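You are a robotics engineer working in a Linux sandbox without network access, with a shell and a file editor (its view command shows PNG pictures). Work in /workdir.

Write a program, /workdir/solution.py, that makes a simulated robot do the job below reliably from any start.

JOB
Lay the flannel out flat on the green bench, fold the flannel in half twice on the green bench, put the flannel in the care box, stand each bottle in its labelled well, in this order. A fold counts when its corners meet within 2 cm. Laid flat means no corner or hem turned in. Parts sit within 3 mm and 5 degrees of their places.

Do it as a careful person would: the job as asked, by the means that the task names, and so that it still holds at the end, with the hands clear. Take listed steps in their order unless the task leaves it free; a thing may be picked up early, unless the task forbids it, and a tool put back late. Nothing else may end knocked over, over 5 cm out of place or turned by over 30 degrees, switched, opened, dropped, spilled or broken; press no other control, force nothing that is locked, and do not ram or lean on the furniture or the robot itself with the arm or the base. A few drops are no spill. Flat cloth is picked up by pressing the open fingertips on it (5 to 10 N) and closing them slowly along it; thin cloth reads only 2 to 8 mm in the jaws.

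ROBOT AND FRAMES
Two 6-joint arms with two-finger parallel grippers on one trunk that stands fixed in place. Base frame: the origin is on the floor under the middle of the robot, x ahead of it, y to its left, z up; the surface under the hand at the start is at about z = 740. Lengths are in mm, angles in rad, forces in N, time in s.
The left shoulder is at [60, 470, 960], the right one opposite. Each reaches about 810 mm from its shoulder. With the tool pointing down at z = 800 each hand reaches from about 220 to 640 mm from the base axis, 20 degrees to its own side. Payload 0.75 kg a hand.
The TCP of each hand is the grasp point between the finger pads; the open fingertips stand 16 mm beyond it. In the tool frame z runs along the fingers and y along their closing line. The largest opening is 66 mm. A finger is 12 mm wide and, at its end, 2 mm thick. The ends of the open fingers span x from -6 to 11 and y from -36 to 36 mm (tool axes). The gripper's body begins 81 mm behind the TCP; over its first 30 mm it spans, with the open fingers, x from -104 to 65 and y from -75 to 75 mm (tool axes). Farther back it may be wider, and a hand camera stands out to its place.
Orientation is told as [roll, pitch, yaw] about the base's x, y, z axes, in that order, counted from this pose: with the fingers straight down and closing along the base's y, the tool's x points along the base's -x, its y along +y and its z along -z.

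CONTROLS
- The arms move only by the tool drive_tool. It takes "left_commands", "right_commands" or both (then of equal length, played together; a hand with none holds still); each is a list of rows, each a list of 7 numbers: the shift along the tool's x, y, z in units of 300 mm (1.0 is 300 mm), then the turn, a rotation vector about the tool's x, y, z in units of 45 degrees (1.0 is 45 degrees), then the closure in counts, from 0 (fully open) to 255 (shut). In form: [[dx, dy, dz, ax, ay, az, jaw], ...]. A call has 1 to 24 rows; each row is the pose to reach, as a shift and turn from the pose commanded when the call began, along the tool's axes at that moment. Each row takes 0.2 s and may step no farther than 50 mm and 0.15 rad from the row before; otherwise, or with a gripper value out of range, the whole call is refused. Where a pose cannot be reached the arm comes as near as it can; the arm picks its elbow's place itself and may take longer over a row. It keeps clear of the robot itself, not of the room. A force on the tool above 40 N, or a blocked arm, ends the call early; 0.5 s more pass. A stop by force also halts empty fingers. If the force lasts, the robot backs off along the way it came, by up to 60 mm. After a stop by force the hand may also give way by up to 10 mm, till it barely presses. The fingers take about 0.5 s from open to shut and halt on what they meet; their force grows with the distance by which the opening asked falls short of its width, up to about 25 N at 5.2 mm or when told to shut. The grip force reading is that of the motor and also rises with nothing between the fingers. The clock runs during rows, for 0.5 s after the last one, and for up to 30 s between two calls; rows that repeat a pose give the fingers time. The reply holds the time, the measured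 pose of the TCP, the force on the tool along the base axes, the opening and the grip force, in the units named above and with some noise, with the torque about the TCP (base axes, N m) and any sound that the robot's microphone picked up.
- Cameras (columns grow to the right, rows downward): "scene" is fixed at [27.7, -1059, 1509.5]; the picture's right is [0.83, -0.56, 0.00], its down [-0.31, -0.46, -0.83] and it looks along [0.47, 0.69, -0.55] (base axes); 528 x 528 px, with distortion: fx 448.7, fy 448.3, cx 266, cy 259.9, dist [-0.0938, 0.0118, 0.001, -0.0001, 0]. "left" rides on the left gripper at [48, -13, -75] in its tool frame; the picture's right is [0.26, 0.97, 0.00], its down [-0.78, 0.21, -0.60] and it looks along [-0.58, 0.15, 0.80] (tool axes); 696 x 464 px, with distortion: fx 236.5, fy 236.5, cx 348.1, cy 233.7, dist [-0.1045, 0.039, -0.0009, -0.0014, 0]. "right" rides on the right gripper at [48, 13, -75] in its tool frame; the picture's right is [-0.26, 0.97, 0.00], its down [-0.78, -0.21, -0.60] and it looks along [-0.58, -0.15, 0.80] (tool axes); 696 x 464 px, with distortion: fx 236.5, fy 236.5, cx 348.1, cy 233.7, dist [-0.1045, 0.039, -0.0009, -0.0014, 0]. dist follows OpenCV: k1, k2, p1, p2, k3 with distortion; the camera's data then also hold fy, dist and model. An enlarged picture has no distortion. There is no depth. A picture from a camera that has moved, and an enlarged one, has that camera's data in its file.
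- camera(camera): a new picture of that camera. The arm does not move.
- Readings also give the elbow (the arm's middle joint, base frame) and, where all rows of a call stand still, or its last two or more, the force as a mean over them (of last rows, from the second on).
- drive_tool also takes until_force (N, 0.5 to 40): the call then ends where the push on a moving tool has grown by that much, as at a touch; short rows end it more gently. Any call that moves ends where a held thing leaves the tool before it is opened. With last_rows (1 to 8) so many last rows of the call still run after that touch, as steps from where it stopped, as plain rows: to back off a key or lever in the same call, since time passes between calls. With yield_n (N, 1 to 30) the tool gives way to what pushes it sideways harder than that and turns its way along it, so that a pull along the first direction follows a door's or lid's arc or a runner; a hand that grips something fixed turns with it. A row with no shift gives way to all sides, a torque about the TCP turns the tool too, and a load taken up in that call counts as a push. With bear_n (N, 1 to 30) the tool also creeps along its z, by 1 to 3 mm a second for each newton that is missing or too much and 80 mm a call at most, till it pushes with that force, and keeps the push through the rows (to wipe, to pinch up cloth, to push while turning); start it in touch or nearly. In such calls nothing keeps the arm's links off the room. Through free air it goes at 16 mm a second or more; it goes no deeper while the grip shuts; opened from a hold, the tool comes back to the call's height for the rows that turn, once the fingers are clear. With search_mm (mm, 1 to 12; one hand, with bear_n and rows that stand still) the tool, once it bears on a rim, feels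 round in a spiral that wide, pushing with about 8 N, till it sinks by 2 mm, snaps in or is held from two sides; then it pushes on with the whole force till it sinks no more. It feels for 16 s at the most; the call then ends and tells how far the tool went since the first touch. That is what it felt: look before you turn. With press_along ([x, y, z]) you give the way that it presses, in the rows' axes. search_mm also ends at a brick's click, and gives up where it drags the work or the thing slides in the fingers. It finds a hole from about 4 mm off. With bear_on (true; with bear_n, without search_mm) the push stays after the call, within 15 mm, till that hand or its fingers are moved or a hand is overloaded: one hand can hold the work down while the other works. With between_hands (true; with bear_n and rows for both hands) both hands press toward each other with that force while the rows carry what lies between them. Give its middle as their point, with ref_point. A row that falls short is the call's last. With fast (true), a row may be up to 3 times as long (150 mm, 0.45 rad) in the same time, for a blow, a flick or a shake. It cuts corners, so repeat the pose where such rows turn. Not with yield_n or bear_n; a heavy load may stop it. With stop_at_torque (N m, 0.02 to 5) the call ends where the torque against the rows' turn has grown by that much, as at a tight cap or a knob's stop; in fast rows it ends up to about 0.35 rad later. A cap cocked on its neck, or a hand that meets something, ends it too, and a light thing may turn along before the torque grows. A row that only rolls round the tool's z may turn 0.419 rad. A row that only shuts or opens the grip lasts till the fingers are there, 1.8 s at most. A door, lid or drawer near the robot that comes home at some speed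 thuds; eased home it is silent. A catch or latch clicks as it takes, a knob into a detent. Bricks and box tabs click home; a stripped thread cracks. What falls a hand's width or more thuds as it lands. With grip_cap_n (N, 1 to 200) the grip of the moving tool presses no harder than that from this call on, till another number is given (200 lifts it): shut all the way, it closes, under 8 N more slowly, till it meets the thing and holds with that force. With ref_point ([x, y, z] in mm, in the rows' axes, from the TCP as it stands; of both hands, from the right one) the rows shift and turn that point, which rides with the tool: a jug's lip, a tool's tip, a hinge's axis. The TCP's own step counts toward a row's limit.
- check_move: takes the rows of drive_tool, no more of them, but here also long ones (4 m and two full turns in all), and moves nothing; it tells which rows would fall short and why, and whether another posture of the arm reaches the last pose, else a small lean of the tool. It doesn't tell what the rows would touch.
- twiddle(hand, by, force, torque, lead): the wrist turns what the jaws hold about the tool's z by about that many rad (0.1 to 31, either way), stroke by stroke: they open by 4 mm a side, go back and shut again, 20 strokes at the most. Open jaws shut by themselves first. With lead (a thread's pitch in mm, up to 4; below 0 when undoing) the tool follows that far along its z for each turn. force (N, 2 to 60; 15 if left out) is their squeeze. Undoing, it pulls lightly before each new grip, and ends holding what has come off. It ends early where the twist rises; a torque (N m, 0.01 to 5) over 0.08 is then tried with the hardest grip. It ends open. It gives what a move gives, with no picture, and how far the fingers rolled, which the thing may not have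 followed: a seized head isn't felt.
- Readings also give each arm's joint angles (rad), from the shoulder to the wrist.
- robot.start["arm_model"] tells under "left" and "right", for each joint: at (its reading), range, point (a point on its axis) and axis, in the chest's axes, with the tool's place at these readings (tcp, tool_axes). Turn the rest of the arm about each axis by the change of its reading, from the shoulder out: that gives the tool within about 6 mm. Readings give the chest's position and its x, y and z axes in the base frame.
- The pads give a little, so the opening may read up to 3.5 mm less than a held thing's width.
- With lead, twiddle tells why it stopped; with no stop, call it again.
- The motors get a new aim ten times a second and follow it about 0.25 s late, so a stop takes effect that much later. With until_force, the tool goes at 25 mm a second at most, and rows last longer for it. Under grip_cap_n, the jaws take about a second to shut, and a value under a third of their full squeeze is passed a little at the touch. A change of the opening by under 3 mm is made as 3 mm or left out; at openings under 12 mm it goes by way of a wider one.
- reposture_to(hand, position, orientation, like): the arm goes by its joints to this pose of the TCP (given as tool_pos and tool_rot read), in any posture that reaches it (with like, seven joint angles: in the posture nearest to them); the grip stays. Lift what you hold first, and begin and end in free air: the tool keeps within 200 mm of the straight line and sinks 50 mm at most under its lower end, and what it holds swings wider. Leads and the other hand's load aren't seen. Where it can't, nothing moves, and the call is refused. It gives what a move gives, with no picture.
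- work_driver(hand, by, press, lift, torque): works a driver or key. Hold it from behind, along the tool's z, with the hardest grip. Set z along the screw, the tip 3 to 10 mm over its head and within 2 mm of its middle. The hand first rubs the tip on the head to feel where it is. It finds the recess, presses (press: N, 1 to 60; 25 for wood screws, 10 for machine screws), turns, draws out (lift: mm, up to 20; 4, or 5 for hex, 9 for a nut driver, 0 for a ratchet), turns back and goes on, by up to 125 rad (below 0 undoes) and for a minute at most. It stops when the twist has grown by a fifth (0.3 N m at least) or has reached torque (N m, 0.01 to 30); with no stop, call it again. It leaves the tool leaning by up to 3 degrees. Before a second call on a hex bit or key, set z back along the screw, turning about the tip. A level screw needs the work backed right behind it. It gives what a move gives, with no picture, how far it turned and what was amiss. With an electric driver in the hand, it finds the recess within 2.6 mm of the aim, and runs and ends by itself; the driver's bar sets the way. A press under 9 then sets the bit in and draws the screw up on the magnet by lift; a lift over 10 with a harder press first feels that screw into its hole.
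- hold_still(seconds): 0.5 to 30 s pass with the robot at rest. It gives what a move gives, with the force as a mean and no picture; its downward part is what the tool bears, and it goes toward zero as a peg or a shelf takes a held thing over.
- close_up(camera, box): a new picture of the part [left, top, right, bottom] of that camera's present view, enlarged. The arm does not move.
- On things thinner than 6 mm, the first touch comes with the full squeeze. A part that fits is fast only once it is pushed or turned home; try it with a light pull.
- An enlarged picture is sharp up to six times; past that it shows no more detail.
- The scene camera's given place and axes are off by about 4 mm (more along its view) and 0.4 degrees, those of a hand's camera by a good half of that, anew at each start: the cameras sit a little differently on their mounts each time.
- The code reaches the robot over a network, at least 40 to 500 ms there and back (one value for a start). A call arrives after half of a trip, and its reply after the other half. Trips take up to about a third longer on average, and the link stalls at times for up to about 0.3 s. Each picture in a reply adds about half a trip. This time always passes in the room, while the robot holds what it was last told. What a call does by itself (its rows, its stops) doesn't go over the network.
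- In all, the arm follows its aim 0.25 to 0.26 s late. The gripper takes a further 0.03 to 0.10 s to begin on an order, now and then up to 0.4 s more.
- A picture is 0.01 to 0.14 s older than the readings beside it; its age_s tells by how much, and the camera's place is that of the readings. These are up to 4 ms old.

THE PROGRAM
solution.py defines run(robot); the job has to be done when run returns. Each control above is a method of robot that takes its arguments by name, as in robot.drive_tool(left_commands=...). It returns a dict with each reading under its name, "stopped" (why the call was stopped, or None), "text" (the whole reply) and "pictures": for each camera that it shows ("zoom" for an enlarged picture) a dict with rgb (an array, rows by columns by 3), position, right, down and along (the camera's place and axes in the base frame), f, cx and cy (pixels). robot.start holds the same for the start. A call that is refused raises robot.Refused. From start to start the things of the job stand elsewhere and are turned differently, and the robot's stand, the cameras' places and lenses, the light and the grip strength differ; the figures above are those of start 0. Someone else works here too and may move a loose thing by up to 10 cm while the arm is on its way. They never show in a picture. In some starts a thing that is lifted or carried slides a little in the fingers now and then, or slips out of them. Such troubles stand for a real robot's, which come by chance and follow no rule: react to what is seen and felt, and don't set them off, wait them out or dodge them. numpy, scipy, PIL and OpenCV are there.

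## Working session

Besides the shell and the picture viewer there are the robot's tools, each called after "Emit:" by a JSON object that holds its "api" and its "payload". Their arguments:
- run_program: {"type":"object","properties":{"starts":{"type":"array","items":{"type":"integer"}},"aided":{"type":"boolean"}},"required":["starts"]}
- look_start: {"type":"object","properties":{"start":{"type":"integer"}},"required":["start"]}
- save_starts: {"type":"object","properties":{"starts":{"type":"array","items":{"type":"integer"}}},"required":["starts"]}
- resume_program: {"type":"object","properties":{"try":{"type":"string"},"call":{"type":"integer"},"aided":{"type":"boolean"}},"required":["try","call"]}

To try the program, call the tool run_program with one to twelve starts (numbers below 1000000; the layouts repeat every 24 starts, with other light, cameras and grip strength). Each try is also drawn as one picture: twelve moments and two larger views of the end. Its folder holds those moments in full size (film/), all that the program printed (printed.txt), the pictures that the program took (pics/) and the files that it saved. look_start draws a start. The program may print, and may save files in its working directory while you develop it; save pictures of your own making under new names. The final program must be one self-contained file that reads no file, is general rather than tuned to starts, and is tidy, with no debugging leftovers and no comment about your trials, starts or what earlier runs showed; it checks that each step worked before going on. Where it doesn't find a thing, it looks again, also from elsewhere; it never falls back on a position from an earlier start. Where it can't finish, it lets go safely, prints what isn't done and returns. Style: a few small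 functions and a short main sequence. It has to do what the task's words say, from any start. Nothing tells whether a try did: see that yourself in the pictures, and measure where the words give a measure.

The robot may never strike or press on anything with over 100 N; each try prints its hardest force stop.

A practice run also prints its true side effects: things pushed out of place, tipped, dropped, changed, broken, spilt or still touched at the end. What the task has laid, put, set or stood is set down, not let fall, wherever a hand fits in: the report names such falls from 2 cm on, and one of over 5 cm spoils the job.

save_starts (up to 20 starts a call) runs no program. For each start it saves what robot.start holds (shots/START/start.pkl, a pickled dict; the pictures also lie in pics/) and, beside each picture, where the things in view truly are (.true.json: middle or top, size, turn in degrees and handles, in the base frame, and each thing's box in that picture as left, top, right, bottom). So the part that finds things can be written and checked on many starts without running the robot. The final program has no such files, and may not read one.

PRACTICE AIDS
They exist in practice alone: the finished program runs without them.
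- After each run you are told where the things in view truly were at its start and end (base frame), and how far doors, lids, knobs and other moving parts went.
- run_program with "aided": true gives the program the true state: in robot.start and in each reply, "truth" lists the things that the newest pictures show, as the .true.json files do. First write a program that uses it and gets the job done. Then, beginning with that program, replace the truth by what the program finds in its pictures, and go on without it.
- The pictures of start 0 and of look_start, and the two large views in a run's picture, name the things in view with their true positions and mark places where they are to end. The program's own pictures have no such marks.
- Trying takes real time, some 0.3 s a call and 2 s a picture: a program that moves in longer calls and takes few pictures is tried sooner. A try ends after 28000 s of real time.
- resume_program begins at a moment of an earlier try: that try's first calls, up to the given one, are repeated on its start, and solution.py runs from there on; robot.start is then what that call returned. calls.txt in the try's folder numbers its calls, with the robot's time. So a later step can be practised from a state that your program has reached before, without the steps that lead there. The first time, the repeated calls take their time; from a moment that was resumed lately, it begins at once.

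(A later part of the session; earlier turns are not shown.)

View /workdir/dev/m0.png

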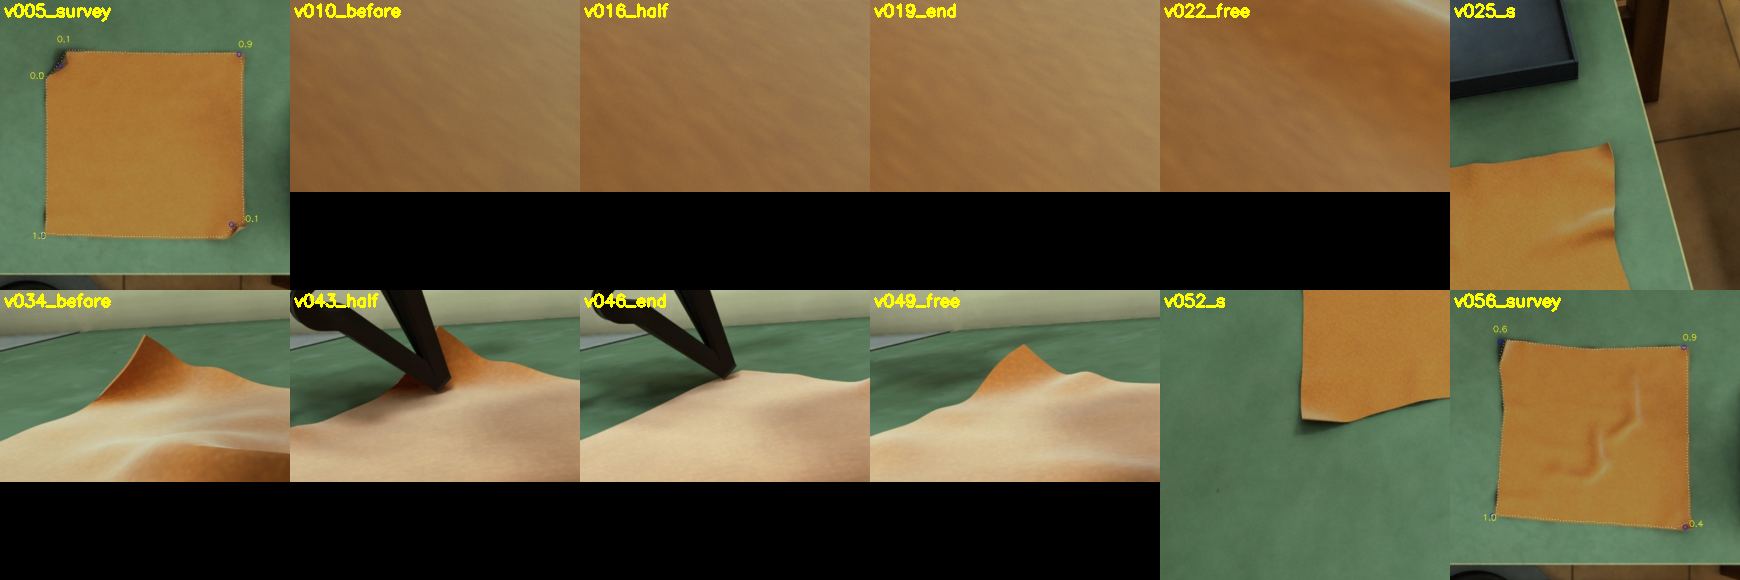

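```bash
cd /workdir && ls && wc -l src/*.py && cat src/core.py
```

```text
__pycache__
b.sh
dev
l.sh
pics
r.sh
runs
s.sh
shots
solution.py
src
start0
x.sh
  393 src/cloth.py
  506 src/core.py
  101 src/dbg.py
 1000 total
"""Lay the flannel flat, fold it twice, put it in the care box and stand the bottles in their wells."""
import copy
import math

import cv2
import numpy as np
from scipy.optimize import least_squares
from scipy.spatial.transform import Rotation

# The robot (mm, rad).
HANDS = ("left", "right")
SIDE = {"left": 1, "right": -1}
OTHER = {"left": "right", "right": "left"}
SHOULDER = {hand: np.array([60.0, 470.0 * SIDE[hand], 960.0]) for hand in HANDS}
UPPER_ARM, FOREARM, HAND_LENGTH, TIP, OPEN = 305.9, 300.0, 199.7, 16.0, 66.0
WRIST_REACH, LOWEST_RISE, LEAST_BEND = 566.0, 0.38, 0.15
HAND_BALLS = np.array([[0, 0, -22, 22], [0, 0, -65, 40], [0, 48, -120, 36], [0, -48, -120, 36], [48, 0, -100, 22],
                       [-50, 0, -135, 36], [-100, 0, -125, 38], [0, 0, -165, 42]], float)
FINGERS_DOWN = np.diag([-1.0, 1.0, -1.0])
AHEAD, LEFT, UP = np.eye(3)
STILL = np.zeros(3)

# The things (mm); places on the box count from the middle of its compartment.
TOP = 740.0
BENCH_HALF = np.array([297.0, 547.0])
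BENCH_COLOUR = np.array([85.0, 115.0, 85.0])
BOX_CORNERS = np.array([[108.0, 109, 0], [-108, 109, 0], [-108, -161, 0], [108, -161, 0]])
BOX_HEIGHT = 32.0
CLOTH = 300.0
NEAR = 290.0  # the nearest x at which the hands have room to work
ROUNDS = 11


class Trouble(Exception):
    """A step has not worked."""


# ---------------------------------------------------------------- geometry

def vec(*parts):
    return np.array(parts, float)


def norm(v):
    return np.linalg.norm(v, axis=-1)


def unit(v):
    return v / np.maximum(norm(v), 1e-9)[..., None]


def level(v):
    return unit(v * [1, 1, 0])


def at_height(point, height):
    return vec(point[0], point[1], TOP + height)


def turn(rotvec):
    return Rotation.from_rotvec(rotvec).as_matrix()


def turn_between(old, new):
    return Rotation.from_matrix(new @ old.T).as_rotvec()


def bearing(v):
    return math.atan2(v[1], v[0])


def toward(angle):
    return vec(math.cos(angle), math.sin(angle), 0)


def facing(yaw, tilt=0.0):
    """Tool axes with the fingers leaning by tilt toward yaw; they close along a level line."""
    return turn(UP * yaw) @ turn(vec(0, -tilt, 0)) @ FINGERS_DOWN


def tilt_of(axes):
    return math.acos(min(-axes[2, 2], 1))


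def arm_slopes(to_wrist):
    """The angles at which the upper arm and the forearm rise."""
    span, slope = min(norm(to_wrist), UPPER_ARM + FOREARM - 1), math.atan2(to_wrist[2], norm(to_wrist[:2]))
    return (slope + math.acos((UPPER_ARM ** 2 + span ** 2 - FOREARM ** 2) / (2 * UPPER_ARM * span)),
            slope - math.acos((FOREARM ** 2 + span ** 2 - UPPER_ARM ** 2) / (2 * FOREARM * span)))


def overreach(hand, tip, axes):
    """By about how many mm the arm is too short for this pose, if the wrist is to stay bent downward."""
    to_wrist = tip - (HAND_LENGTH + TIP) * axes[:, 2] - SHOULDER[hand]
    upper, fore = arm_slopes(to_wrist)
    bend = fore - math.atan2(axes[2, 2], axes[:, 2] @ level(to_wrist))
    return max(norm(to_wrist) - WRIST_REACH, 250 * (LOWEST_RISE - upper), 150 * (LEAST_BEND - bend), 0)


def reaches(hand, tip, axes):
    return overreach(hand, tip, axes) == 0


def reaching(hand, tip, spin=0.0, tilt=0.0):
    """A pose with the fingertips at tip, leaning no more than the arm's length asks for."""
    yaw = bearing(tip - SHOULDER[hand]) + spin
    return tip, min((facing(yaw, t) for t in np.arange(tilt, 1.5, 0.02)), key=lambda axes: overreach(hand, tip, axes))


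def leaned(hand, tip, axes):
    """The pose, with its fingers swung away from the shoulder as far as the arm's length asks for."""
    about = np.cross(level(tip - SHOULDER[hand]), UP)
    options = turn(np.outer(np.arange(0, 1.4, 0.02), about)) @ axes
    return tip, min(options, key=lambda option: overreach(hand, tip, option))


def joint_lines(hand, tcp, axes):
    """Direction of, and a point on, each joint's axis with the tool at this pose."""
    shoulder, wrist = SHOULDER[hand], tcp - HAND_LENGTH * axes[:, 2]
    ahead = toward(bearing(wrist - shoulder))
    across = np.cross(UP, ahead)
    slope = arm_slopes(wrist - shoulder)[0]
    elbow = shoulder + UPPER_ARM * (ahead * math.cos(slope) + UP * math.sin(slope))
    forearm = unit(wrist - elbow)
    bend = unit(np.cross(forearm, axes[:, 2]))
    bend *= 1 if bend @ across >= 0 else -1
    return (np.array([UP, across, across, forearm, bend, axes[:, 2]]),
            np.array([shoulder, shoulder, elbow, wrist, wrist, wrist]))


def balls(hand, tip, axes):
    """Middles and radii of balls that cover the hand and the forearm."""
    elbow, wrist = joint_lines(hand, tip - TIP * axes[:, 2], axes)[1][2:4]
    return (np.vstack([tip + HAND_BALLS[:, :3] @ axes.T, np.linspace(wrist, elbow, 5)]),
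            np.r_[HAND_BALLS[:, 3], [42] * 5])


def room_between(one, other):
    return (norm(one[0][:, None] - other[0]) - one[1][:, None] - other[1]).min()


def true_pose(lines, tcp, axes, error):
    """Where the tool is, given its read pose and the offsets of the joints (0-5) and stand (6-11)."""
    directions, points = lines
    turns = turn(np.vstack([error[9:12], directions * error[:6, None]]))
    for rotation, point in zip(turns[::-1], [*points[::-1], points[0]]):
        tcp, axes = point + rotation @ (tcp - point), rotation @ axes
    return tcp + error[6:9], axes


# ---------------------------------------------------------------- pictures

class View:
    """A picture, with its colours scaled to the bench's green, and its camera."""

    def __init__(self, picture, gain):
        self.position = vec(*picture["position"])
        self.axes = np.array([picture["right"], picture["down"], picture["along"]], float)
        self.focal = vec(picture["f"], picture.get("fy", picture["f"]))
        self.centre = vec(picture["cx"], picture["cy"])
        self.dist = vec(*picture.get("dist", [0] * 5))
        rgb = cv2.GaussianBlur(picture["rgb"].astype(np.float32), (0, 0), 0.7)
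        green = (rgb[..., 1] > 1.08 * np.maximum(rgb[..., 0], rgb[..., 2])) & (rgb[..., 1] > 35)
        self.gain = BENCH_COLOUR / np.median(rgb[green], 0) if green.mean() > 0.03 else gain
        self.rgb = rgb * self.gain.astype(np.float32)

    def moved(self, rotation, position):
        view = copy.copy(self)
        view.axes, view.position = self.axes @ rotation.T, position
        return view

    def project(self, points):
        local = (points - self.position) @ self.axes.T
        depth = np.maximum(local[..., 2], 1e-3)
        x, y = local[..., 0] / depth, local[..., 1] / depth
        k1, k2, p1, p2, k3 = self.dist
        r2 = np.minimum(x * x + y * y, 6)
        radial = 1 + r2 * (k1 + r2 * (k2 + r2 * k3))
        bent = np.stack([x * radial + 2 * p1 * x * y + p2 * (r2 + 2 * x * x),
                         y * radial + 2 * p2 * x * y + p1 * (r2 + 2 * y * y)], -1)
        return np.clip(self.centre + self.focal * bent, -1e4, 1e4)

    def rays(self, pixels):
        bent = ((pixels - self.centre) / self.focal).reshape(-1, 1, 2)
        flat = cv2.undistortPointsIter(bent, np.eye(3), self.dist, None, None, (3, 30, 1e-7))
        return unit(np.c_[flat[:, 0], np.ones(len(flat))] @ self.axes)

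    def colours(self, pixels):
        """Colours at a 2-D array of pixels; black outside the picture."""
        return cv2.remap(self.rgb, pixels.astype(np.float32), None, cv2.INTER_LINEAR)

    def from_above(self, points):
        return self.colours(self.project(points))


def is_green(rgb):
    return (rgb[..., 1] > 1.15 * np.maximum(rgb[..., 0], rgb[..., 2])) & (rgb[..., 1] > 22)


def is_blue(rgb):
    return (rgb[..., 2] > 1.12 * rgb[..., 0]) & (rgb[..., 2] > 0.95 * rgb[..., 1]) & (rgb[..., 2] > 12)


def is_warm(rgb):
    return (rgb[..., 0] > 0.92 * rgb[..., 1]) & (rgb[..., 0] > 1.15 * rgb[..., 2]) & (rgb[..., 1] > 30)


def is_orange(rgb):
    return (rgb[..., 0] > 1.25 * rgb[..., 1]) & (rgb[..., 0] > 1.6 * rgb[..., 2]) & (rgb[..., 0] > 30)


def grid(middle, half, step, height=0.0):
    """Points of a level plane, as rows along x and columns along y."""
    xs, ys = (np.arange(-h, h + step / 2, step) for h in np.broadcast_to(half, 2))
    return np.stack(np.meshgrid(middle[0] + xs, middle[1] + ys, [TOP + height], indexing="ij"), -1)[:, :, 0]


# ---------------------------------------------------------------- the robot

class Rig:
    """The robot and what is known of its errors. A pose is the fingertips' place and the tool's axes."""

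    def __init__(self, robot):
        self.robot, self.reading = robot, robot.start
        self.gap = {hand: OPEN if robot.start[hand + "_finger_gap"] > 12 else 0.0 for hand in HANDS}
        self.error = {"left": np.zeros(18), "right": np.zeros(18), "scene": np.zeros(6)}
        self.gain = {camera: np.ones(3) for camera in self.error}
        self.scene = self.picture("scene")
        self.bench = self.box = None

    def read(self, hand):
        axes = Rotation.from_euler("xyz", self.reading[hand + "_tool_rot"]).as_matrix() @ FINGERS_DOWN
        return vec(*self.reading[hand + "_tool_pos"]), axes

    def corrected(self, hand, tcp, axes):
        tcp, axes = true_pose(joint_lines(hand, tcp, axes), tcp, axes, self.error[hand])
        return tcp + TIP * axes[:, 2], axes

    def pose(self, hand):
        return self.corrected(hand, *self.read(hand))

    def tip(self, hand):
        return self.pose(hand)[0]

    def as_read(self, hand, tip, axes):
        """The reading at which the fingertips truly have this pose."""
        tcp, read_axes = tip - TIP * axes[:, 2], axes
        for _ in range(3):
            got_tip, got_axes = self.corrected(hand, tcp, read_axes)
            tcp, read_axes = tcp + tip - got_tip, axes @ got_axes.T @ read_axes
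        return tcp, read_axes

    def drive(self, shifts, may_stop=False, **options):
        """One call. shifts: for each hand, rows of (shift, turn, gap) in the base's axes."""
        commands = {}
        for hand, rows in shifts.items():
            axes = self.read(hand)[1]
            commands[hand + "_commands"] = [
                np.r_[shift @ axes / 300, rotvec @ axes / (math.pi / 4), 255 * (1 - gap / OPEN)].tolist()
                for shift, rotvec, gap in rows]
            self.gap[hand] = rows[-1][2]
        try:
            self.reading = self.robot.drive_tool(**commands, **options)
        except self.robot.Refused as refusal:
            raise Trouble(f"a move was refused: {refusal}") from None
        if self.reading["stopped"] and not may_stop:
            raise Trouble(self.reading["stopped"])
        return self.reading["stopped"]

    def move(self, paths, step=42.0, ease=1, **options):
        """Takes each hand through its list of poses, the hands keeping in step.

        Speed changes are spread over ease rows; five rows keep a hanging cloth from swinging."""
        poses = {hand: [self.read(hand)] for hand in paths}
        for k in range(max(map(len, paths.values()))):
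            legs = {}
            for hand, path in paths.items():
                (tcp, axes), goal = poses[hand][-1], self.as_read(hand, *path[min(k, len(path) - 1)])
                legs[hand] = tcp, axes, goal[0] - tcp, turn_between(axes, goal[1])
            count = max(math.ceil(max(norm(leg[2]) / step, norm(leg[3]) / 0.12, 1)) for leg in legs.values())
            for hand, (tcp, axes, shift, rotvec) in legs.items():
                poses[hand] += [(tcp + shift * f, turn(rotvec * f) @ axes) for f in np.arange(1, count + 1) / count]
        total = len(poses[hand]) - 1
        size = math.ceil(total / math.ceil(total / (25 - ease)))
        for first in range(0, total, size):
            shifts = {}
            for hand, path in poses.items():
                tcp, axes = path[first]
                rows = np.array([np.r_[p - tcp, turn_between(axes, a)] for p, a in path[first:first + size + 1]])
                rows = np.pad(rows, ((ease - 1, ease - 1), (0, 0)), "edge")
                rows = [rows[k:k + ease].mean(0) for k in range(1, len(rows) - ease + 1)]
                shifts[hand] = [(row[:3], row[3:], self.gap[hand]) for row in rows]
            if self.drive(shifts, **options):
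                return True
        return False

    def settle(self, goals, within=1.5, angle=0.012):
        """Brings the hands to these poses, making up for the sag and friction of the joints."""
        for _ in range(5):
            off = {hand: [goal] for hand, goal in goals.items()
                   if norm(goal[0] - self.tip(hand)) > within or norm(turn_between(self.pose(hand)[1], goal[1])) > angle}
            if not off:
                break
            self.move(off)

    def unwind(self, hand):
        """Turns a wrist that has flipped over back to its usual posture; the hand must be empty and in free air."""
        joints = self.reading[hand + "_joint angles"]
        if abs(joints[4]) > 1.9 or joints[5] < 0 or abs(joints[6]) > 2.9:
            way = toward(-SIDE[hand] * np.clip(joints[0], -0.8, 0.8))
            tcp, axes = self.as_read(hand, *reaching(hand, SHOULDER[hand] + 350 * way + 80 * UP))
            try:
                self.reading = self.robot.reposture_to(
                    hand=hand, position=tcp.tolist(), like=[*joints[:4], 0.0, 1.5, 0.0],
                    orientation=Rotation.from_matrix(axes @ FINGERS_DOWN).as_euler("xyz").tolist())
            except self.robot.Refused as refusal:
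                raise Trouble(f"the {hand} wrist cannot be turned back: {refusal}") from None

    def grip(self, hands, gap):
        self.drive({hand: [(STILL, STILL, gap)] * 2 for hand in hands})

    def opening(self, hand):
        return self.reading[hand + "_finger_gap"]

    def bear(self, shifts, force, **options):
        """Plays these rows with the hands pressing down."""
        down = unit(sum(-UP @ self.read(hand)[1] for hand in shifts))
        return self.drive(shifts, may_stop=True, bear_n=force, press_along=down.tolist(), **options)

    def picture(self, camera, box=None):
        if box is None:
            picture = self.robot.camera(camera=camera)["pictures"][camera]
        else:
            picture = self.robot.close_up(camera=camera, box=[int(b) for b in box])["pictures"]["zoom"]
        view = View(picture, self.gain[camera])
        view.camera, self.gain[camera] = camera, view.gain
        if camera in HANDS:
            view.tool = self.read(camera)
            view.lines = joint_lines(camera, *view.tool)
        return view

    def look(self, camera, box=None):
        return placed(self.picture(camera, box), self.error[camera])

    def enlarged(self, point, radius):
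        """The scene camera's picture of a ball, without corrections."""
        half = np.clip(radius * self.scene.focal[0] / norm(point - self.scene.position), 44, 260)
        middle = np.clip(self.scene.project(point), half, np.array(self.scene.rgb.shape[1::-1]) - 1 - half)
        return self.picture("scene", [*(middle - half), *(middle + half)])

    def look_at(self, point, radius):
        return placed(self.enlarged(point, radius), self.error["scene"])


def placed(view, error):
    """The view with its camera where it truly is; a hand's error ends with that of its camera's mount."""
    if view.camera == "scene":
        return view.moved(turn(error[:3]), view.position + error[3:6])
    tcp, axes = view.tool
    true_tcp, true_axes = true_pose(view.lines, tcp, axes, error)
    return view.moved(true_axes @ turn(error[15:18]) @ axes.T,
                      true_tcp + true_axes @ ((view.position - tcp) @ axes + error[12:15]))


# ---------------------------------------------------------------- the bench, the box and the calibration

def on_box(box, points):
    """Base-frame places of points given on the box, whose place is (x, y, yaw)."""
    return at_height(box, 0) + points @ turn(UP * box[2]).T


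def borders(bench, box, eye):
    """Points along the borders of the green as seen from eye, the way to the green, and which are the box's."""
    points, normals, of_box = [], [], []
    signs = np.array([[1, 1], [1, -1], [-1, -1], [-1, 1]])
    for corners, boxed in ((np.c_[bench + signs * BENCH_HALF, [TOP] * 4], False), (on_box(box, BOX_CORNERS), True)):
        for a, b in zip(corners, np.roll(corners, -1, 0)):
            normal = unit(np.cross(b - a, UP))
            line = a + np.outer(np.linspace(0.05, 0.95, 16 if boxed else 36), b - a)
            points.append(line + UP * BOX_HEIGHT * (boxed and (eye - a) @ normal < 0))
            normals += [normal] * len(line)
            of_box += [boxed] * len(line)
    return np.vstack(points), np.array(normals), np.array(of_box)


def find_borders(view, points, normals, of_box, window):
    """Looks across each expected border for the step into green: its pixel, its normal, whether it shows."""
    pixels = view.project(points)
    along = unit(view.project(points + np.cross(normals, UP)) - pixels)
    across = np.c_[along[:, 1], -along[:, 0]]
    across *= np.sign(((view.project(points + normals) - pixels) * across).sum(1))[:, None]
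    steps = np.arange(-window - 3, window + 3.1, 0.5)
    rgb = view.colours(pixels[:, None] + across[:, None] * steps[:, None])
    greenness = np.maximum(rgb[..., 1] - np.maximum(rgb[..., 0], rgb[..., 2]), -12)
    slope = greenness[:, 7:-5] - greenness[:, 5:-7]
    other = np.where(of_box[:, None], is_blue(rgb), is_warm(rgb))
    likely = is_green(rgb)[:, 11:-1] & (other[:, 1:-11] | other[:, 3:-9])
    slope_at = slope * cv2.dilate(likely.astype(np.uint8), np.ones((1, 7)))
    best = np.clip(slope_at.argmax(1), 1, slope.shape[1] - 2)
    before, peak, after = (slope[np.arange(len(best)), best + k] for k in (-1, 0, 1))
    fraction = np.clip(0.5 * (before - after) / (before - 2 * peak + after - 1e-6), -1, 1)
    shows = (slope_at.max(1) > 4) & (best == slope_at.argmax(1)) & ((points - view.position) @ view.axes[2] > 30)
    shows &= (pixels > 8).all(1) & (pixels < np.array(view.rgb.shape[1::-1]) - 8).all(1)
    return pixels + across * (steps[best + 6] + 0.5 * fraction)[:, None], across, shows


def fit_borders(views, model, guess, spread, windows):
    """Finds the values at which model(view, values) = (placed view, border points...) fits the pictures."""
    values = guess
    for window in windows:
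        seen = []
        for view in views:
            camera, outline = model(view, values)
            seen.append(find_borders(camera, *outline, window))

        def misfit(trial):
            parts = []
            for view, (pixels, across, shows) in zip(views, seen):
                camera, outline = model(view, trial)
                parts.append(((camera.project(outline[0][shows]) - pixels[shows]) * across[shows]).sum(1))
            return np.concatenate([*parts, (trial - guess) / spread * max(window / 4, 2)])

        fit = least_squares(misfit, values, x_scale=spread, loss="soft_l1", f_scale=window / 6, max_nfev=6)
        values = fit.x
    rest = np.abs(fit.fun[:-len(guess)])
    return values, np.median(rest) if len(rest) > 25 else np.inf


def best_place(points, score, size):
    """The middle of the rectangle of this size (in cells) that holds the greatest score."""
    total = cv2.boxFilter(score.astype(np.float32), -1, (size[1], size[0]), borderType=cv2.BORDER_CONSTANT)
    return points[np.unravel_index(total.argmax(), total.shape)], total.max()


def rough_box(view, bench):
    points = grid(bench, BENCH_HALF, 4, BOX_HEIGHT / 2)
    rgb = view.from_above(points)
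    place, share = best_place(points, 1.0 * (is_blue(rgb) & (rgb[..., 2] > 1.25 * rgb[..., 0])) - is_green(rgb), (54, 54))
    if share < 0.15:
        raise Trouble("the care box is not to be seen")
    return vec(place[0], place[1], 0)


def find_bench(rig):
    """Finds the bench and the box, and with them where the scene camera truly is."""
    view = rig.picture("scene")
    points = grid(vec(550, 0), (500, 1000), 4)
    rgb = view.from_above(points)
    place, share = best_place(points, 1.0 * is_green(rgb) - (is_warm(rgb) & (rgb[..., 1] > 70)), (148, 273))
    if share < 0.25:
        raise Trouble("the green bench is not to be seen")
    views = [rig.enlarged(place + vec(0, y, 0), 400) for y in (-290, 290)]

    def model(view, values):
        return placed(view, values), borders(values[6:8], values[8:], view.position)

    guess = np.r_[np.zeros(6), place[:2], rough_box(view, place)]
    spread = vec(*[0.007] * 3, *[4] * 3, *[30] * 4, 0.1)
    values, rest = fit_borders(views, model, guess, spread, (20, 12, 6, 4, 3))
    if rest > 0.8:
        raise Trouble("the borders of the bench do not fit the picture")
    rig.error["scene"], rig.bench, rig.box = values[:6], values[6:8], values[8:]


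def parked(rig, hand):
    """A drawn-back pose in which the arm hides least of the bench from the scene camera."""
    eye = rig.scene.position
    sights = unit(grid(vec(480, -70), (220, 450), 55).reshape(-1, 3) - eye)
    poses = [(SHOULDER[hand] + 250 * toward(-SIDE[hand] * yaw) + vec(0, 0, 60), facing(-SIDE[hand] * yaw, 0.2))
             for yaw in (0.0, 0.5, -0.5, 1.0, -1.0, -1.4)]

    def hidden(pose):
        wrist = joint_lines(hand, *pose)[1][3]
        parts = np.linspace(wrist, pose[0], 4) - eye
        return (norm(np.cross(sights[:, None], parts)).min(1) < 110).sum()

    return min(poses, key=hidden)


def park(rig, hands=HANDS):
    """Lifts the hands clear of the things on the bench and draws them back."""
    paths = {}
    for hand in hands:
        tip, axes = rig.pose(hand)
        paths[hand] = [(tip + max(TOP + 150 - tip[2], 0) * unit(UP - 0.5 * axes[:, 2]), axes), parked(rig, hand)]
    rig.move(paths)


def calibrate(rig, hand):
    """Shows the hand's camera the bench from several postures and works out the arm's errors."""
    views = []
    for yaw, reach, height, tilt, spin in ((0.1, 300, 330, 0.1, 0.0), (0.2, 400, 240, 0.0, 1.4),
                                           (0.55, 420, 170, 0.1, 0.9), (0.8, 620, 210, 0.65, 0.0),
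                                           (0.8, 430, 190, 0.1, -0.7), (0.5, 380, 280, 0.0, -1.4),
                                           (0.3, 560, 200, 0.5, -0.3), (0.7, 270, 340, 0.7, 0.0)):
        tip = at_height(SHOULDER[hand] + reach * toward(-SIDE[hand] * yaw), height)
        rig.move({hand: [reaching(hand, tip, -SIDE[hand] * spin, tilt)]})
        rig.grip([hand], OPEN)
        views.append(rig.picture(hand))
    park(rig, [hand])
    outlines = {id(view): borders(rig.bench, rig.box, view.position) for view in views}
    spread = np.repeat([0.04, 0.05, 6, 0.005, 2.5, 0.005], 3)
    rig.error[hand], rest = fit_borders(views, lambda view, values: (placed(view, values), outlines[id(view)]),
                                        np.zeros(18), spread, (30, 18, 10, 6, 4, 3))
    if rest > 0.8:
        raise Trouble(f"the {hand} hand's pictures do not fit the bench")
```

```bash
cd /workdir && cat src/cloth.py
```

```text
# ---------------------------------------------------------------- seeing the flannel

class Sheet:
    """The flannel's shape on the bench, as several views show it together."""
    CELL = 1.5

    def __init__(self, rig, views, earlier=None):
        self.points = grid(rig.bench, BENCH_HALF - 3, self.CELL, 1)
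        pictures = [view.from_above(self.points) for view in views]
        green = np.any([is_green(rgb) for rgb in pictures], 0)
        shown = np.any([is_orange(rgb) for rgb in pictures], 0)
        orange = (shown if earlier is None else shown | earlier.mask) & ~green
        orange = cv2.morphologyEx(orange.astype(np.uint8), cv2.MORPH_CLOSE, np.ones((3, 3)))
        contours = cv2.findContours(orange, cv2.RETR_EXTERNAL, cv2.CHAIN_APPROX_NONE)[0]
        contour = max(contours, key=cv2.contourArea, default=None)
        if contour is None or cv2.contourArea(contour) * self.CELL ** 2 < 3000:
            raise Trouble("the flannel is not to be seen")
        self.mask = cv2.drawContours(np.zeros_like(orange), [contour], 0, 1, -1) > 0
        self.area = self.mask.sum() * self.CELL ** 2
        self.inside = self.points[self.mask]
        self.raised = self.points[shown & ~self.mask]  # what stands above the bench shows beside its own place
        self.middle = self.inside.mean(0)
        cells = contour[:, 0, 1], contour[:, 0, 0]
        self.outline = self.points[cells]
        self.clear = cv2.dilate(green.astype(np.uint8), np.ones((9, 9)))[cells] > 0

    def angles(self, cells):
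        """The inner angle at each point of the outline, between the points so many cells to either side."""
        before, after = (np.roll(self.outline, k, 0) - self.outline for k in (cells, -cells))
        return np.arctan2(np.cross(after, before)[:, 2], (before * after).sum(1)) % math.tau

    def bulk(self, point):
        """How much the cloth near a point stands up from the bench (0 to 1)."""
        return (norm(self.raised - point) < 40).sum() * self.CELL ** 2 / (math.pi * 40 ** 2)

    def tips(self):
        """Points that stand out: for each its place, the way out and how much it looks like a corner (0 to 1)."""
        angles = np.array([self.angles(cells) for cells in (10, 20, 32)])
        sharp = angles[1]
        peaks = (sharp < 2.5) & np.all([sharp <= np.roll(sharp, k) for k in range(-14, 15)], 0)
        outward = unit(2 * self.outline - np.roll(self.outline, 20, 0) - np.roll(self.outline, -20, 0))
        square = np.exp(-(((angles - 1.64) / 0.33) ** 2).mean(0)) * self.clear
        return [(self.outline[k], outward[k], square[k] * (0.5 + 0.5 * math.exp(-self.bulk(self.outline[k]) / 0.08)))
                for k in np.flatnonzero(peaks & self.clear)]

    def same_tip(self, point, outward):
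        """The tip that another look showed at about this place."""
        near = self.outline[norm(self.outline - point) < 45]
        if len(near) == 0:
            raise Trouble("the flannel is no longer where it was")
        return near[(near @ outward).argmax()]

    def grip_near(self, point, yaw, gap, margin):
        """The place nearest to a point at which both open fingertips stand on the cloth."""
        depth = cv2.distanceTransform(self.mask.astype(np.uint8), cv2.DIST_L2, 5) * self.CELL
        places = self.inside[norm(self.inside - point) < 90]
        ends = [a * toward(yaw) + b * toward(yaw + math.pi / 2) for a in (-5, 5) for b in (-gap / 2, 0, gap / 2)]
        cells = np.round((places[:, None] + ends - self.points[0, 0])[..., :2] / self.CELL).astype(int)
        cells = np.clip(cells, 0, np.array(depth.shape) - 1)
        short = np.maximum(margin - depth[cells[..., 0], cells[..., 1]], 0).sum(1)
        return places[(norm(places - point) + 4 * short).argmin()]

    def corners(self):
        """Where the four straight sides of the outline meet: near right, far right, far left, near left."""
        corners = np.c_[cv2.boxPoints(cv2.minAreaRect(self.outline[:, :2].astype(np.float32))), [TOP] * 4]
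        corners = np.array(sorted(corners, key=lambda corner: bearing(corner - self.middle)))
        for window in (25, 12, 8):
            lines = []
            for a, b in zip(corners, np.roll(corners, -1, 0)):
                along = (self.outline - a) @ unit(b - a) / norm(b - a)
                off = (self.outline - a) @ np.cross(UP, unit(b - a))
                side = self.outline[(along > 0.08) & (along < 0.92) & (np.abs(off) < window)]
                side = side if len(side) >= 10 else np.array([a, b])
                lines.append(cv2.fitLine(side[:, :2].astype(np.float32), cv2.DIST_HUBER, 0, 0.01, 0.01).ravel())
            corners = np.array([at_height(p[2:] + p[:2] * np.linalg.lstsq(np.c_[p[:2], -q[:2]], q[2:] - p[2:])[0][0], 0)
                                for p, q in zip(lines[-1:] + lines, lines)])
        return corners

    def missing(self, corners):
        """How far each of these corners lies from the cloth."""
        return norm(self.outline[:, None] - corners).min(0)


def sides(corners):
    return norm(np.roll(corners, -1, 0) - corners)


def lane(rig):
    """The y along which the flannel is worked: between the arms and clear of the box."""
    return max(0.0, on_box(rig.box, BOX_CORNERS)[:, 1].max() + 185)


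def near_edge(rig):
    return rig.bench[0] - BENCH_HALF[0]


def watching(hand, point):
    """A pose well above the bench from which the hand's camera sees around this point."""
    way = (point - SHOULDER[hand]) * [1, 1, 0]
    reach = np.clip(norm(way) - 290, 240, 330)
    tilt = min(math.atan2(norm(way) - reach, 330) - 0.1, 0.75)
    return at_height(SHOULDER[hand] + reach * unit(way), 330), facing(bearing(way), tilt)


def views_of(rig, point, hands=HANDS):
    """Pictures of a place by the scene camera and by these empty hands."""
    rise(rig, hands)
    for hand in hands:
        rig.unwind(hand)
        rig.gap[hand] = OPEN
    rig.move({hand: [watching(hand, point)] for hand in hands})
    return [rig.look(hand) for hand in hands] + [rig.look_at(point, 330)]


def survey(rig, point):
    """The flannel, looked for at this place first and then all over the bench."""
    for place in (point, at_height(rig.bench + [-150, 300], 0), at_height(rig.bench - [150, 200], 0)):
        views = views_of(rig, place)
        try:
            sheet = Sheet(rig, views)
        except Trouble:
            continue
        return sheet if norm(sheet.middle - place) < 130 else Sheet(rig, views_of(rig, sheet.middle))
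    raise Trouble("the flannel is not to be seen")


# ---------------------------------------------------------------- handling the flannel

def rise(rig, hands, height=130):
    low = {hand: rig.pose(hand) for hand in hands if rig.tip(hand)[2] < TOP + height - 20}
    if low:
        rig.move({hand: [leaned(hand, tip + (TOP + height - tip[2]) * unit(UP - 0.5 * axes[:, 2]), axes)]
                  for hand, (tip, axes) in low.items()})


def holds(rig, hand):
    return rig.gap[hand] == 0 and 0.6 < rig.opening(hand) < 15


def pinch(rig, poses, gap, follow=STILL):
    """Presses the open fingertips on the cloth and closes them along it, the hands following one finger."""
    stand(rig, poses, gap)
    gaps = [gap] * 10 + [*np.linspace(gap, 0, 12)] + [0.0] * 2
    if rig.bear({hand: [(follow * (gap - g) / 2, STILL, g) for g in gaps] for hand in poses}, 6):
        rig.drive({hand: [(STILL, STILL, 0.0)] * 3 for hand in poses}, may_stop=True)
    return all(holds(rig, hand) for hand in poses)


def release(rig, hands, gap=30.0):
    rig.drive({hand: [(STILL, STILL, g) for g in np.linspace(4, gap, 5)] for hand in hands}, may_stop=True)


def let_go(rig, hands):
    release(rig, hands)
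    rise(rig, hands)


def iron(rig, ways):
    """Presses the shut fingertips on the cloth and opens them, the hands following the finger that goes this way."""
    gaps = [0.0] * 10 + [*np.linspace(4, 60, 14)]
    lines = {hand: level(rig.pose(hand)[1][:, 1]) for hand in ways}
    rig.bear({hand: [(lines[hand] * (lines[hand] @ way) * gap / 2, STILL, gap) for gap in gaps]
              for hand, way in ways.items()}, 4)
    if min(rig.opening(hand) for hand in ways) < 25:
        release(rig, ways)
    rise(rig, ways)


def take(rig, sheet, hand, point, outward, axes):
    """Pinches the cloth by one of its tips, after a close look."""
    for gap, margin in ((38, 4), (52, 7)):
        rig.gap[hand] = OPEN
        rig.move({hand: [(at_height(point - 25 * outward, 0) + 120 * unit(UP - axes[:, 2]), axes)]})
        sheet = Sheet(rig, [rig.look(hand)], sheet)
        point = sheet.same_tip(point, outward)
        place = sheet.grip_near(point, bearing(-axes[:, 0]), gap, margin)
        if pinch(rig, {hand: (place, axes)}, gap, 0.8 * axes[:, 1] * (unit(place - point) @ axes[:, 1])):
            return
        let_go(rig, [hand])
    raise Trouble("the fingers do not get hold of the flannel")


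def pinch_poses(hand, point, yaw):
    """Ways to stand both fingertips on the bench at a point, each with how poor it is; yaw is the one wished for."""
    options = []
    for twist in (0, 0.4, -0.4, 0.8, -0.8, 1.2, -1.2, 1.57, -1.57):
        tilts = [tilt for tilt in np.arange(0, 0.85, 0.05) if reaches(hand, at_height(point, -5), facing(yaw + twist, tilt))]
        if abs(yaw + twist - bearing(point - SHOULDER[hand])) < 2.0:
            for tilt in {*tilts[:1], *[tilt for tilt in tilts if tilt > 0.44][:1]}:
                pose = point, facing(yaw + twist, tilt)
                options.append((14 * abs(twist) + 15 * tilt + 100 * max(tilt - 0.6, 0), balls(hand, *pose), pose[1]))
    return options


def choose_pair(sheet):
    """Two tips, most likely neighbouring corners, each with the tool's axes for taking it."""
    best, tips = (-2.0, None), sheet.tips()
    for left in tips:
        for right in tips:
            apart, yaw = norm(left[0] - right[0]), bearing(np.cross(left[0] - right[0], UP))
            if 170 < apart < (350 if sheet.area > 55000 else 450) and abs(yaw) < 1.9:
                for a in pinch_poses("left", left[0] - 25 * left[1], yaw):
                    for b in pinch_poses("right", right[0] - 25 * right[1], yaw):
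                        room = room_between(a[1], b[1])
                        cost = a[0] + b[0] + 2 * max(45 - room, 0) + 10 * abs(yaw)
                        score = 1.5 * (left[2] + right[2]) - abs(apart - CLOTH) / 90 - cost / 70
                        if room > 20 and score > best[0]:
                            best = score, {"left": (*left[:2], a[2]), "right": (*right[:2], b[2])}
    return best[1]


def trail(rig, hand):
    """Lets the flannel hang from one hand and draws it out on the bench toward the other arm."""
    end = vec(max(410, near_edge(rig) + 140), -SIDE[hand] * 45, 0)
    way = SIDE[hand] * LEFT * (1 if hand == "left" else 0.4)
    tip = rig.tip(hand)
    track = [at_height((tip + end + 200 * way) / 2, max(tip[2] - TOP, 200)), at_height(end + 420 * way, 410)]
    rig.move({hand: [reaching(hand, point) for point in track]}, 32, ease=5)
    track = [at_height(end + along * way, height) for along, height in ((370, 360), (190, 180), (0, 18))]
    rig.move({hand: [reaching(hand, point) for point in track]}, 32, ease=5)
    iron(rig, {hand: STILL})


def fetch(rig, sheet):
    """Takes the likeliest corner with one hand and trails the flannel out."""
    options = [(score + norm(point - sheet.middle) / 100 - cost / 30 + (hand == "left"), hand, point, outward, axes)
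               for point, outward, score in sheet.tips() for hand in HANDS
               for cost, _, axes in pinch_poses(hand, point - 25 * outward, bearing(point - SHOULDER[hand]))]
    if not options:
        raise Trouble("the flannel is out of reach")
    _, hand, *grip = max(options, key=lambda option: option[0])
    take(rig, sheet, hand, *grip)
    trail(rig, hand)


def span(rig):
    return norm(rig.tip("left") - rig.tip("right"))


def holding(middle, half, twists, lean=0.3):
    """Poses with the hands to either side of middle, each twisted as it took the cloth, and room between them."""
    yaw = bearing(np.cross(half, UP))
    while True:
        poses = {hand: leaned(hand, middle + SIDE[hand] * half,
                              turn(-SIDE[hand] * lean * toward(yaw)) @ facing(yaw + twists[hand])) for hand in HANDS}
        lean += 0.1
        if room_between(*(balls(hand, *poses[hand]) for hand in HANDS)) > 30 or lean > 0.9:
            return poses


def squared(poses):
    """The like poses in which each hand's two fingertips are level, if the arms have room for them."""
    level_poses = {}
    for hand, (tip, axes) in poses.items():
        options = pinch_poses(hand, tip, bearing(np.cross(axes[:, 1], UP)))
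        level_poses[hand] = tip, min(options, key=lambda option: option[0])[2] if options else axes
    return level_poses if room_between(*(balls(hand, *level_poses[hand]) for hand in HANDS)) > 15 else poses


def carry(rig, stations, step=30.0):
    rig.move({hand: [poses[hand] for poses in stations] for hand in HANDS}, step, ease=5)


def stretch(rig, poses):
    """Moves the hands apart till the cloth between them holds them back."""
    for step in range(18):
        before = span(rig)
        rig.move({hand: [(rig.tip(hand) + SIDE[hand] * 7 * LEFT, poses[hand][1])] for hand in HANDS})
        if step > 1 and span(rig) - before < 10.5:
            break


def lay(rig, sheet, turn_over):
    """Lifts the flannel between the hands, pulls it taut and draws it out on the bench."""
    left, right = rig.tip("left"), rig.tip("right")
    middle, half = (left + right) / 2, (left - right) * [0.5, 0.5, 0]
    ahead = level(np.cross(half, UP))
    twists = {hand: turn_between(facing(bearing(ahead)), facing(bearing(-rig.pose(hand)[1][:, 0])))[2] for hand in HANDS}
    near = max(NEAR, near_edge(rig) + 25)
    outward = ((middle - sheet.middle) @ ahead > 0) != turn_over
    start, end = (max(235, near_edge(rig)), near + CLOTH - 20) if outward else (655, near)
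    high, width = vec(470, lane(rig), TOP + 335), norm(half) - 13
    carry(rig, [holding(at_height(middle, 60), half, twists, 0.1),
                holding(at_height((middle + high) / 2, 240), width * level(level(half) + LEFT), twists),
                holding(high, width * LEFT, twists)])
    stretch(rig, holding(high, width * LEFT, twists))
    half = (span(rig) / 2 - 2) * LEFT

    def station(share, height, lean=0.3):
        return holding(vec(start + share * (end - start), high[1], TOP + height), half, twists, lean)

    carry(rig, [station(0, 320)], 25)
    carry(rig, [station(0.2, 275), station(0.62, 125, 0.2), station(0.88, 50, 0.1), squared(station(1, 20, 0))], 28)
    if turn_over:
        let_go(rig, HANDS)
    else:
        iron(rig, {hand: 0.6 * SIDE[hand] * LEFT for hand in HANDS})


def put_down(rig):
    """After a mishap: brings whatever the hands still hold down to the bench and lets go."""
    for _ in range(3):
        holders = [hand for hand in HANDS if holds(rig, hand)]
        try:
            if len(holders) == 1 and rig.tip(holders[0])[2] > TOP + 100:
                rig.grip({*HANDS} - {*holders}, OPEN)
                park(rig, {*HANDS} - {*holders})
                trail(rig, holders[0])
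            elif holders:
                shift = AHEAD * (near_edge(rig) + 170 - rig.tip(holders[0])[0]) * (rig.tip(holders[0])[2] > TOP + 100)
                rig.move({hand: [leaned(hand, tip, rig.pose(hand)[1])
                                 for tip in (rig.tip(hand) + shift, at_height(rig.tip(hand) + shift, 25))]
                          for hand in holders}, 30)
            return let_go(rig, HANDS)
        except Trouble:
            continue


def stand(rig, poses, gap, height=13):
    """Brings the fingertips to just above these points of the bench."""
    rig.gap.update({hand: gap for hand in poses})
    low = {hand: (at_height(point, height + 11 * math.sin(tilt_of(axes))) - 2 * level(point - SHOULDER[hand]), axes)
           for hand, (point, axes) in poses.items()}  # pressing spreads an arm a little
    rig.move({hand: [(tip + 60 * UP, axes), (tip + 8 * UP, axes)] for hand, (tip, axes) in low.items()})
    rig.settle(low, 2.0, 0.015)


def pin(rig, hand, point, axes):
    """Holds the cloth down with the open fingertips while the other hand works."""
    stand(rig, {hand: (point, axes)}, OPEN)
    rig.bear({hand: [(STILL, STILL, OPEN)] * 8}, 5, bear_on=True)


def plan_wipe(sheet, corner, depth):
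    """The hand that wipes toward a corner, its pose at the start, and the pose of the hand that pins the cloth."""
    hand = "left" if corner[1] > sheet.middle[1] else "right"
    best, diagonal = (np.inf, None), unit(corner - sheet.middle)
    for anchor in grid(sheet.middle, 90, 30).reshape(-1, 3):
        way = level(corner - anchor)
        start = corner - depth * level(way + diagonal)
        for a in pinch_poses(hand, start, bearing(start - SHOULDER[hand])):
            for b in pinch_poses(OTHER[hand], anchor, bearing(anchor - SHOULDER[OTHER[hand]])):
                cost = (a[0] + b[0]) / 3 + 100 * norm(way - diagonal) + norm(corner - anchor) / 10
                if cost < best[0] and room_between(a[1], b[1]) > 25:
                    best = cost, (hand, (start, a[2]), (anchor, b[2]))
    return best[1]


def flaws(sheet):
    """The numbers of the corners that are not flat."""
    corners = sheet.corners()
    return np.flatnonzero((sheet.missing(corners) > 7) | (np.array([sheet.bulk(point) for point in corners]) > 0.07))


def mend(rig, sheet, crosswise):
    """Irons each crumpled corner outward, along its diagonal or along both of its hems."""
    corners = sheet.corners()
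    for k in flaws(sheet):
        hems = unit(corners[k] - corners[[k - 1, k - 3]])
        depth = 26 + 1.2 * sheet.missing(corners)[k]
        for way, aside in zip(hems, hems[::-1]) if crosswise else [(unit(hems.sum(0)), STILL)]:
            smooth(rig, corners[k] - depth * way - 16 * aside, way)


def is_spread(sheet):
    """Whether the flannel has its full length and width."""
    return (np.sort(sides(sheet.corners())) > [284, 284, 303, 303]).all() and sheet.area > 89500


def flatten(rig):
    """Shakes the flannel out and smooths it till it lies flat, and returns its shape."""
    place, mends, open_lays = vec(450, lane(rig) + 120, TOP), 0, 0
    for _ in range(ROUNDS):
        sheet = survey(rig, place)
        place = vec(450, lane(rig), TOP)
        if is_spread(sheet) and len(flaws(sheet)) == 0:
            return sheet
        try:
            if sheet.area > 86000 and len(flaws(sheet)) and sheet.missing(sheet.corners()).max() < 35 and mends < 2:
                mends += 1
                mend(rig, sheet, crosswise=mends == 2)
            elif pair := choose_pair(sheet):
                mends, open_lays = 0, open_lays + 1 if sheet.area > 65000 else 0
                for hand in HANDS:
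                    take(rig, sheet, hand, *pair[hand])
                lay(rig, sheet, turn_over=open_lays % 3 == 2)
            else:
                fetch(rig, sheet)
        except Trouble:
            put_down(rig)
    raise Trouble("the flannel does not lie flat")
```

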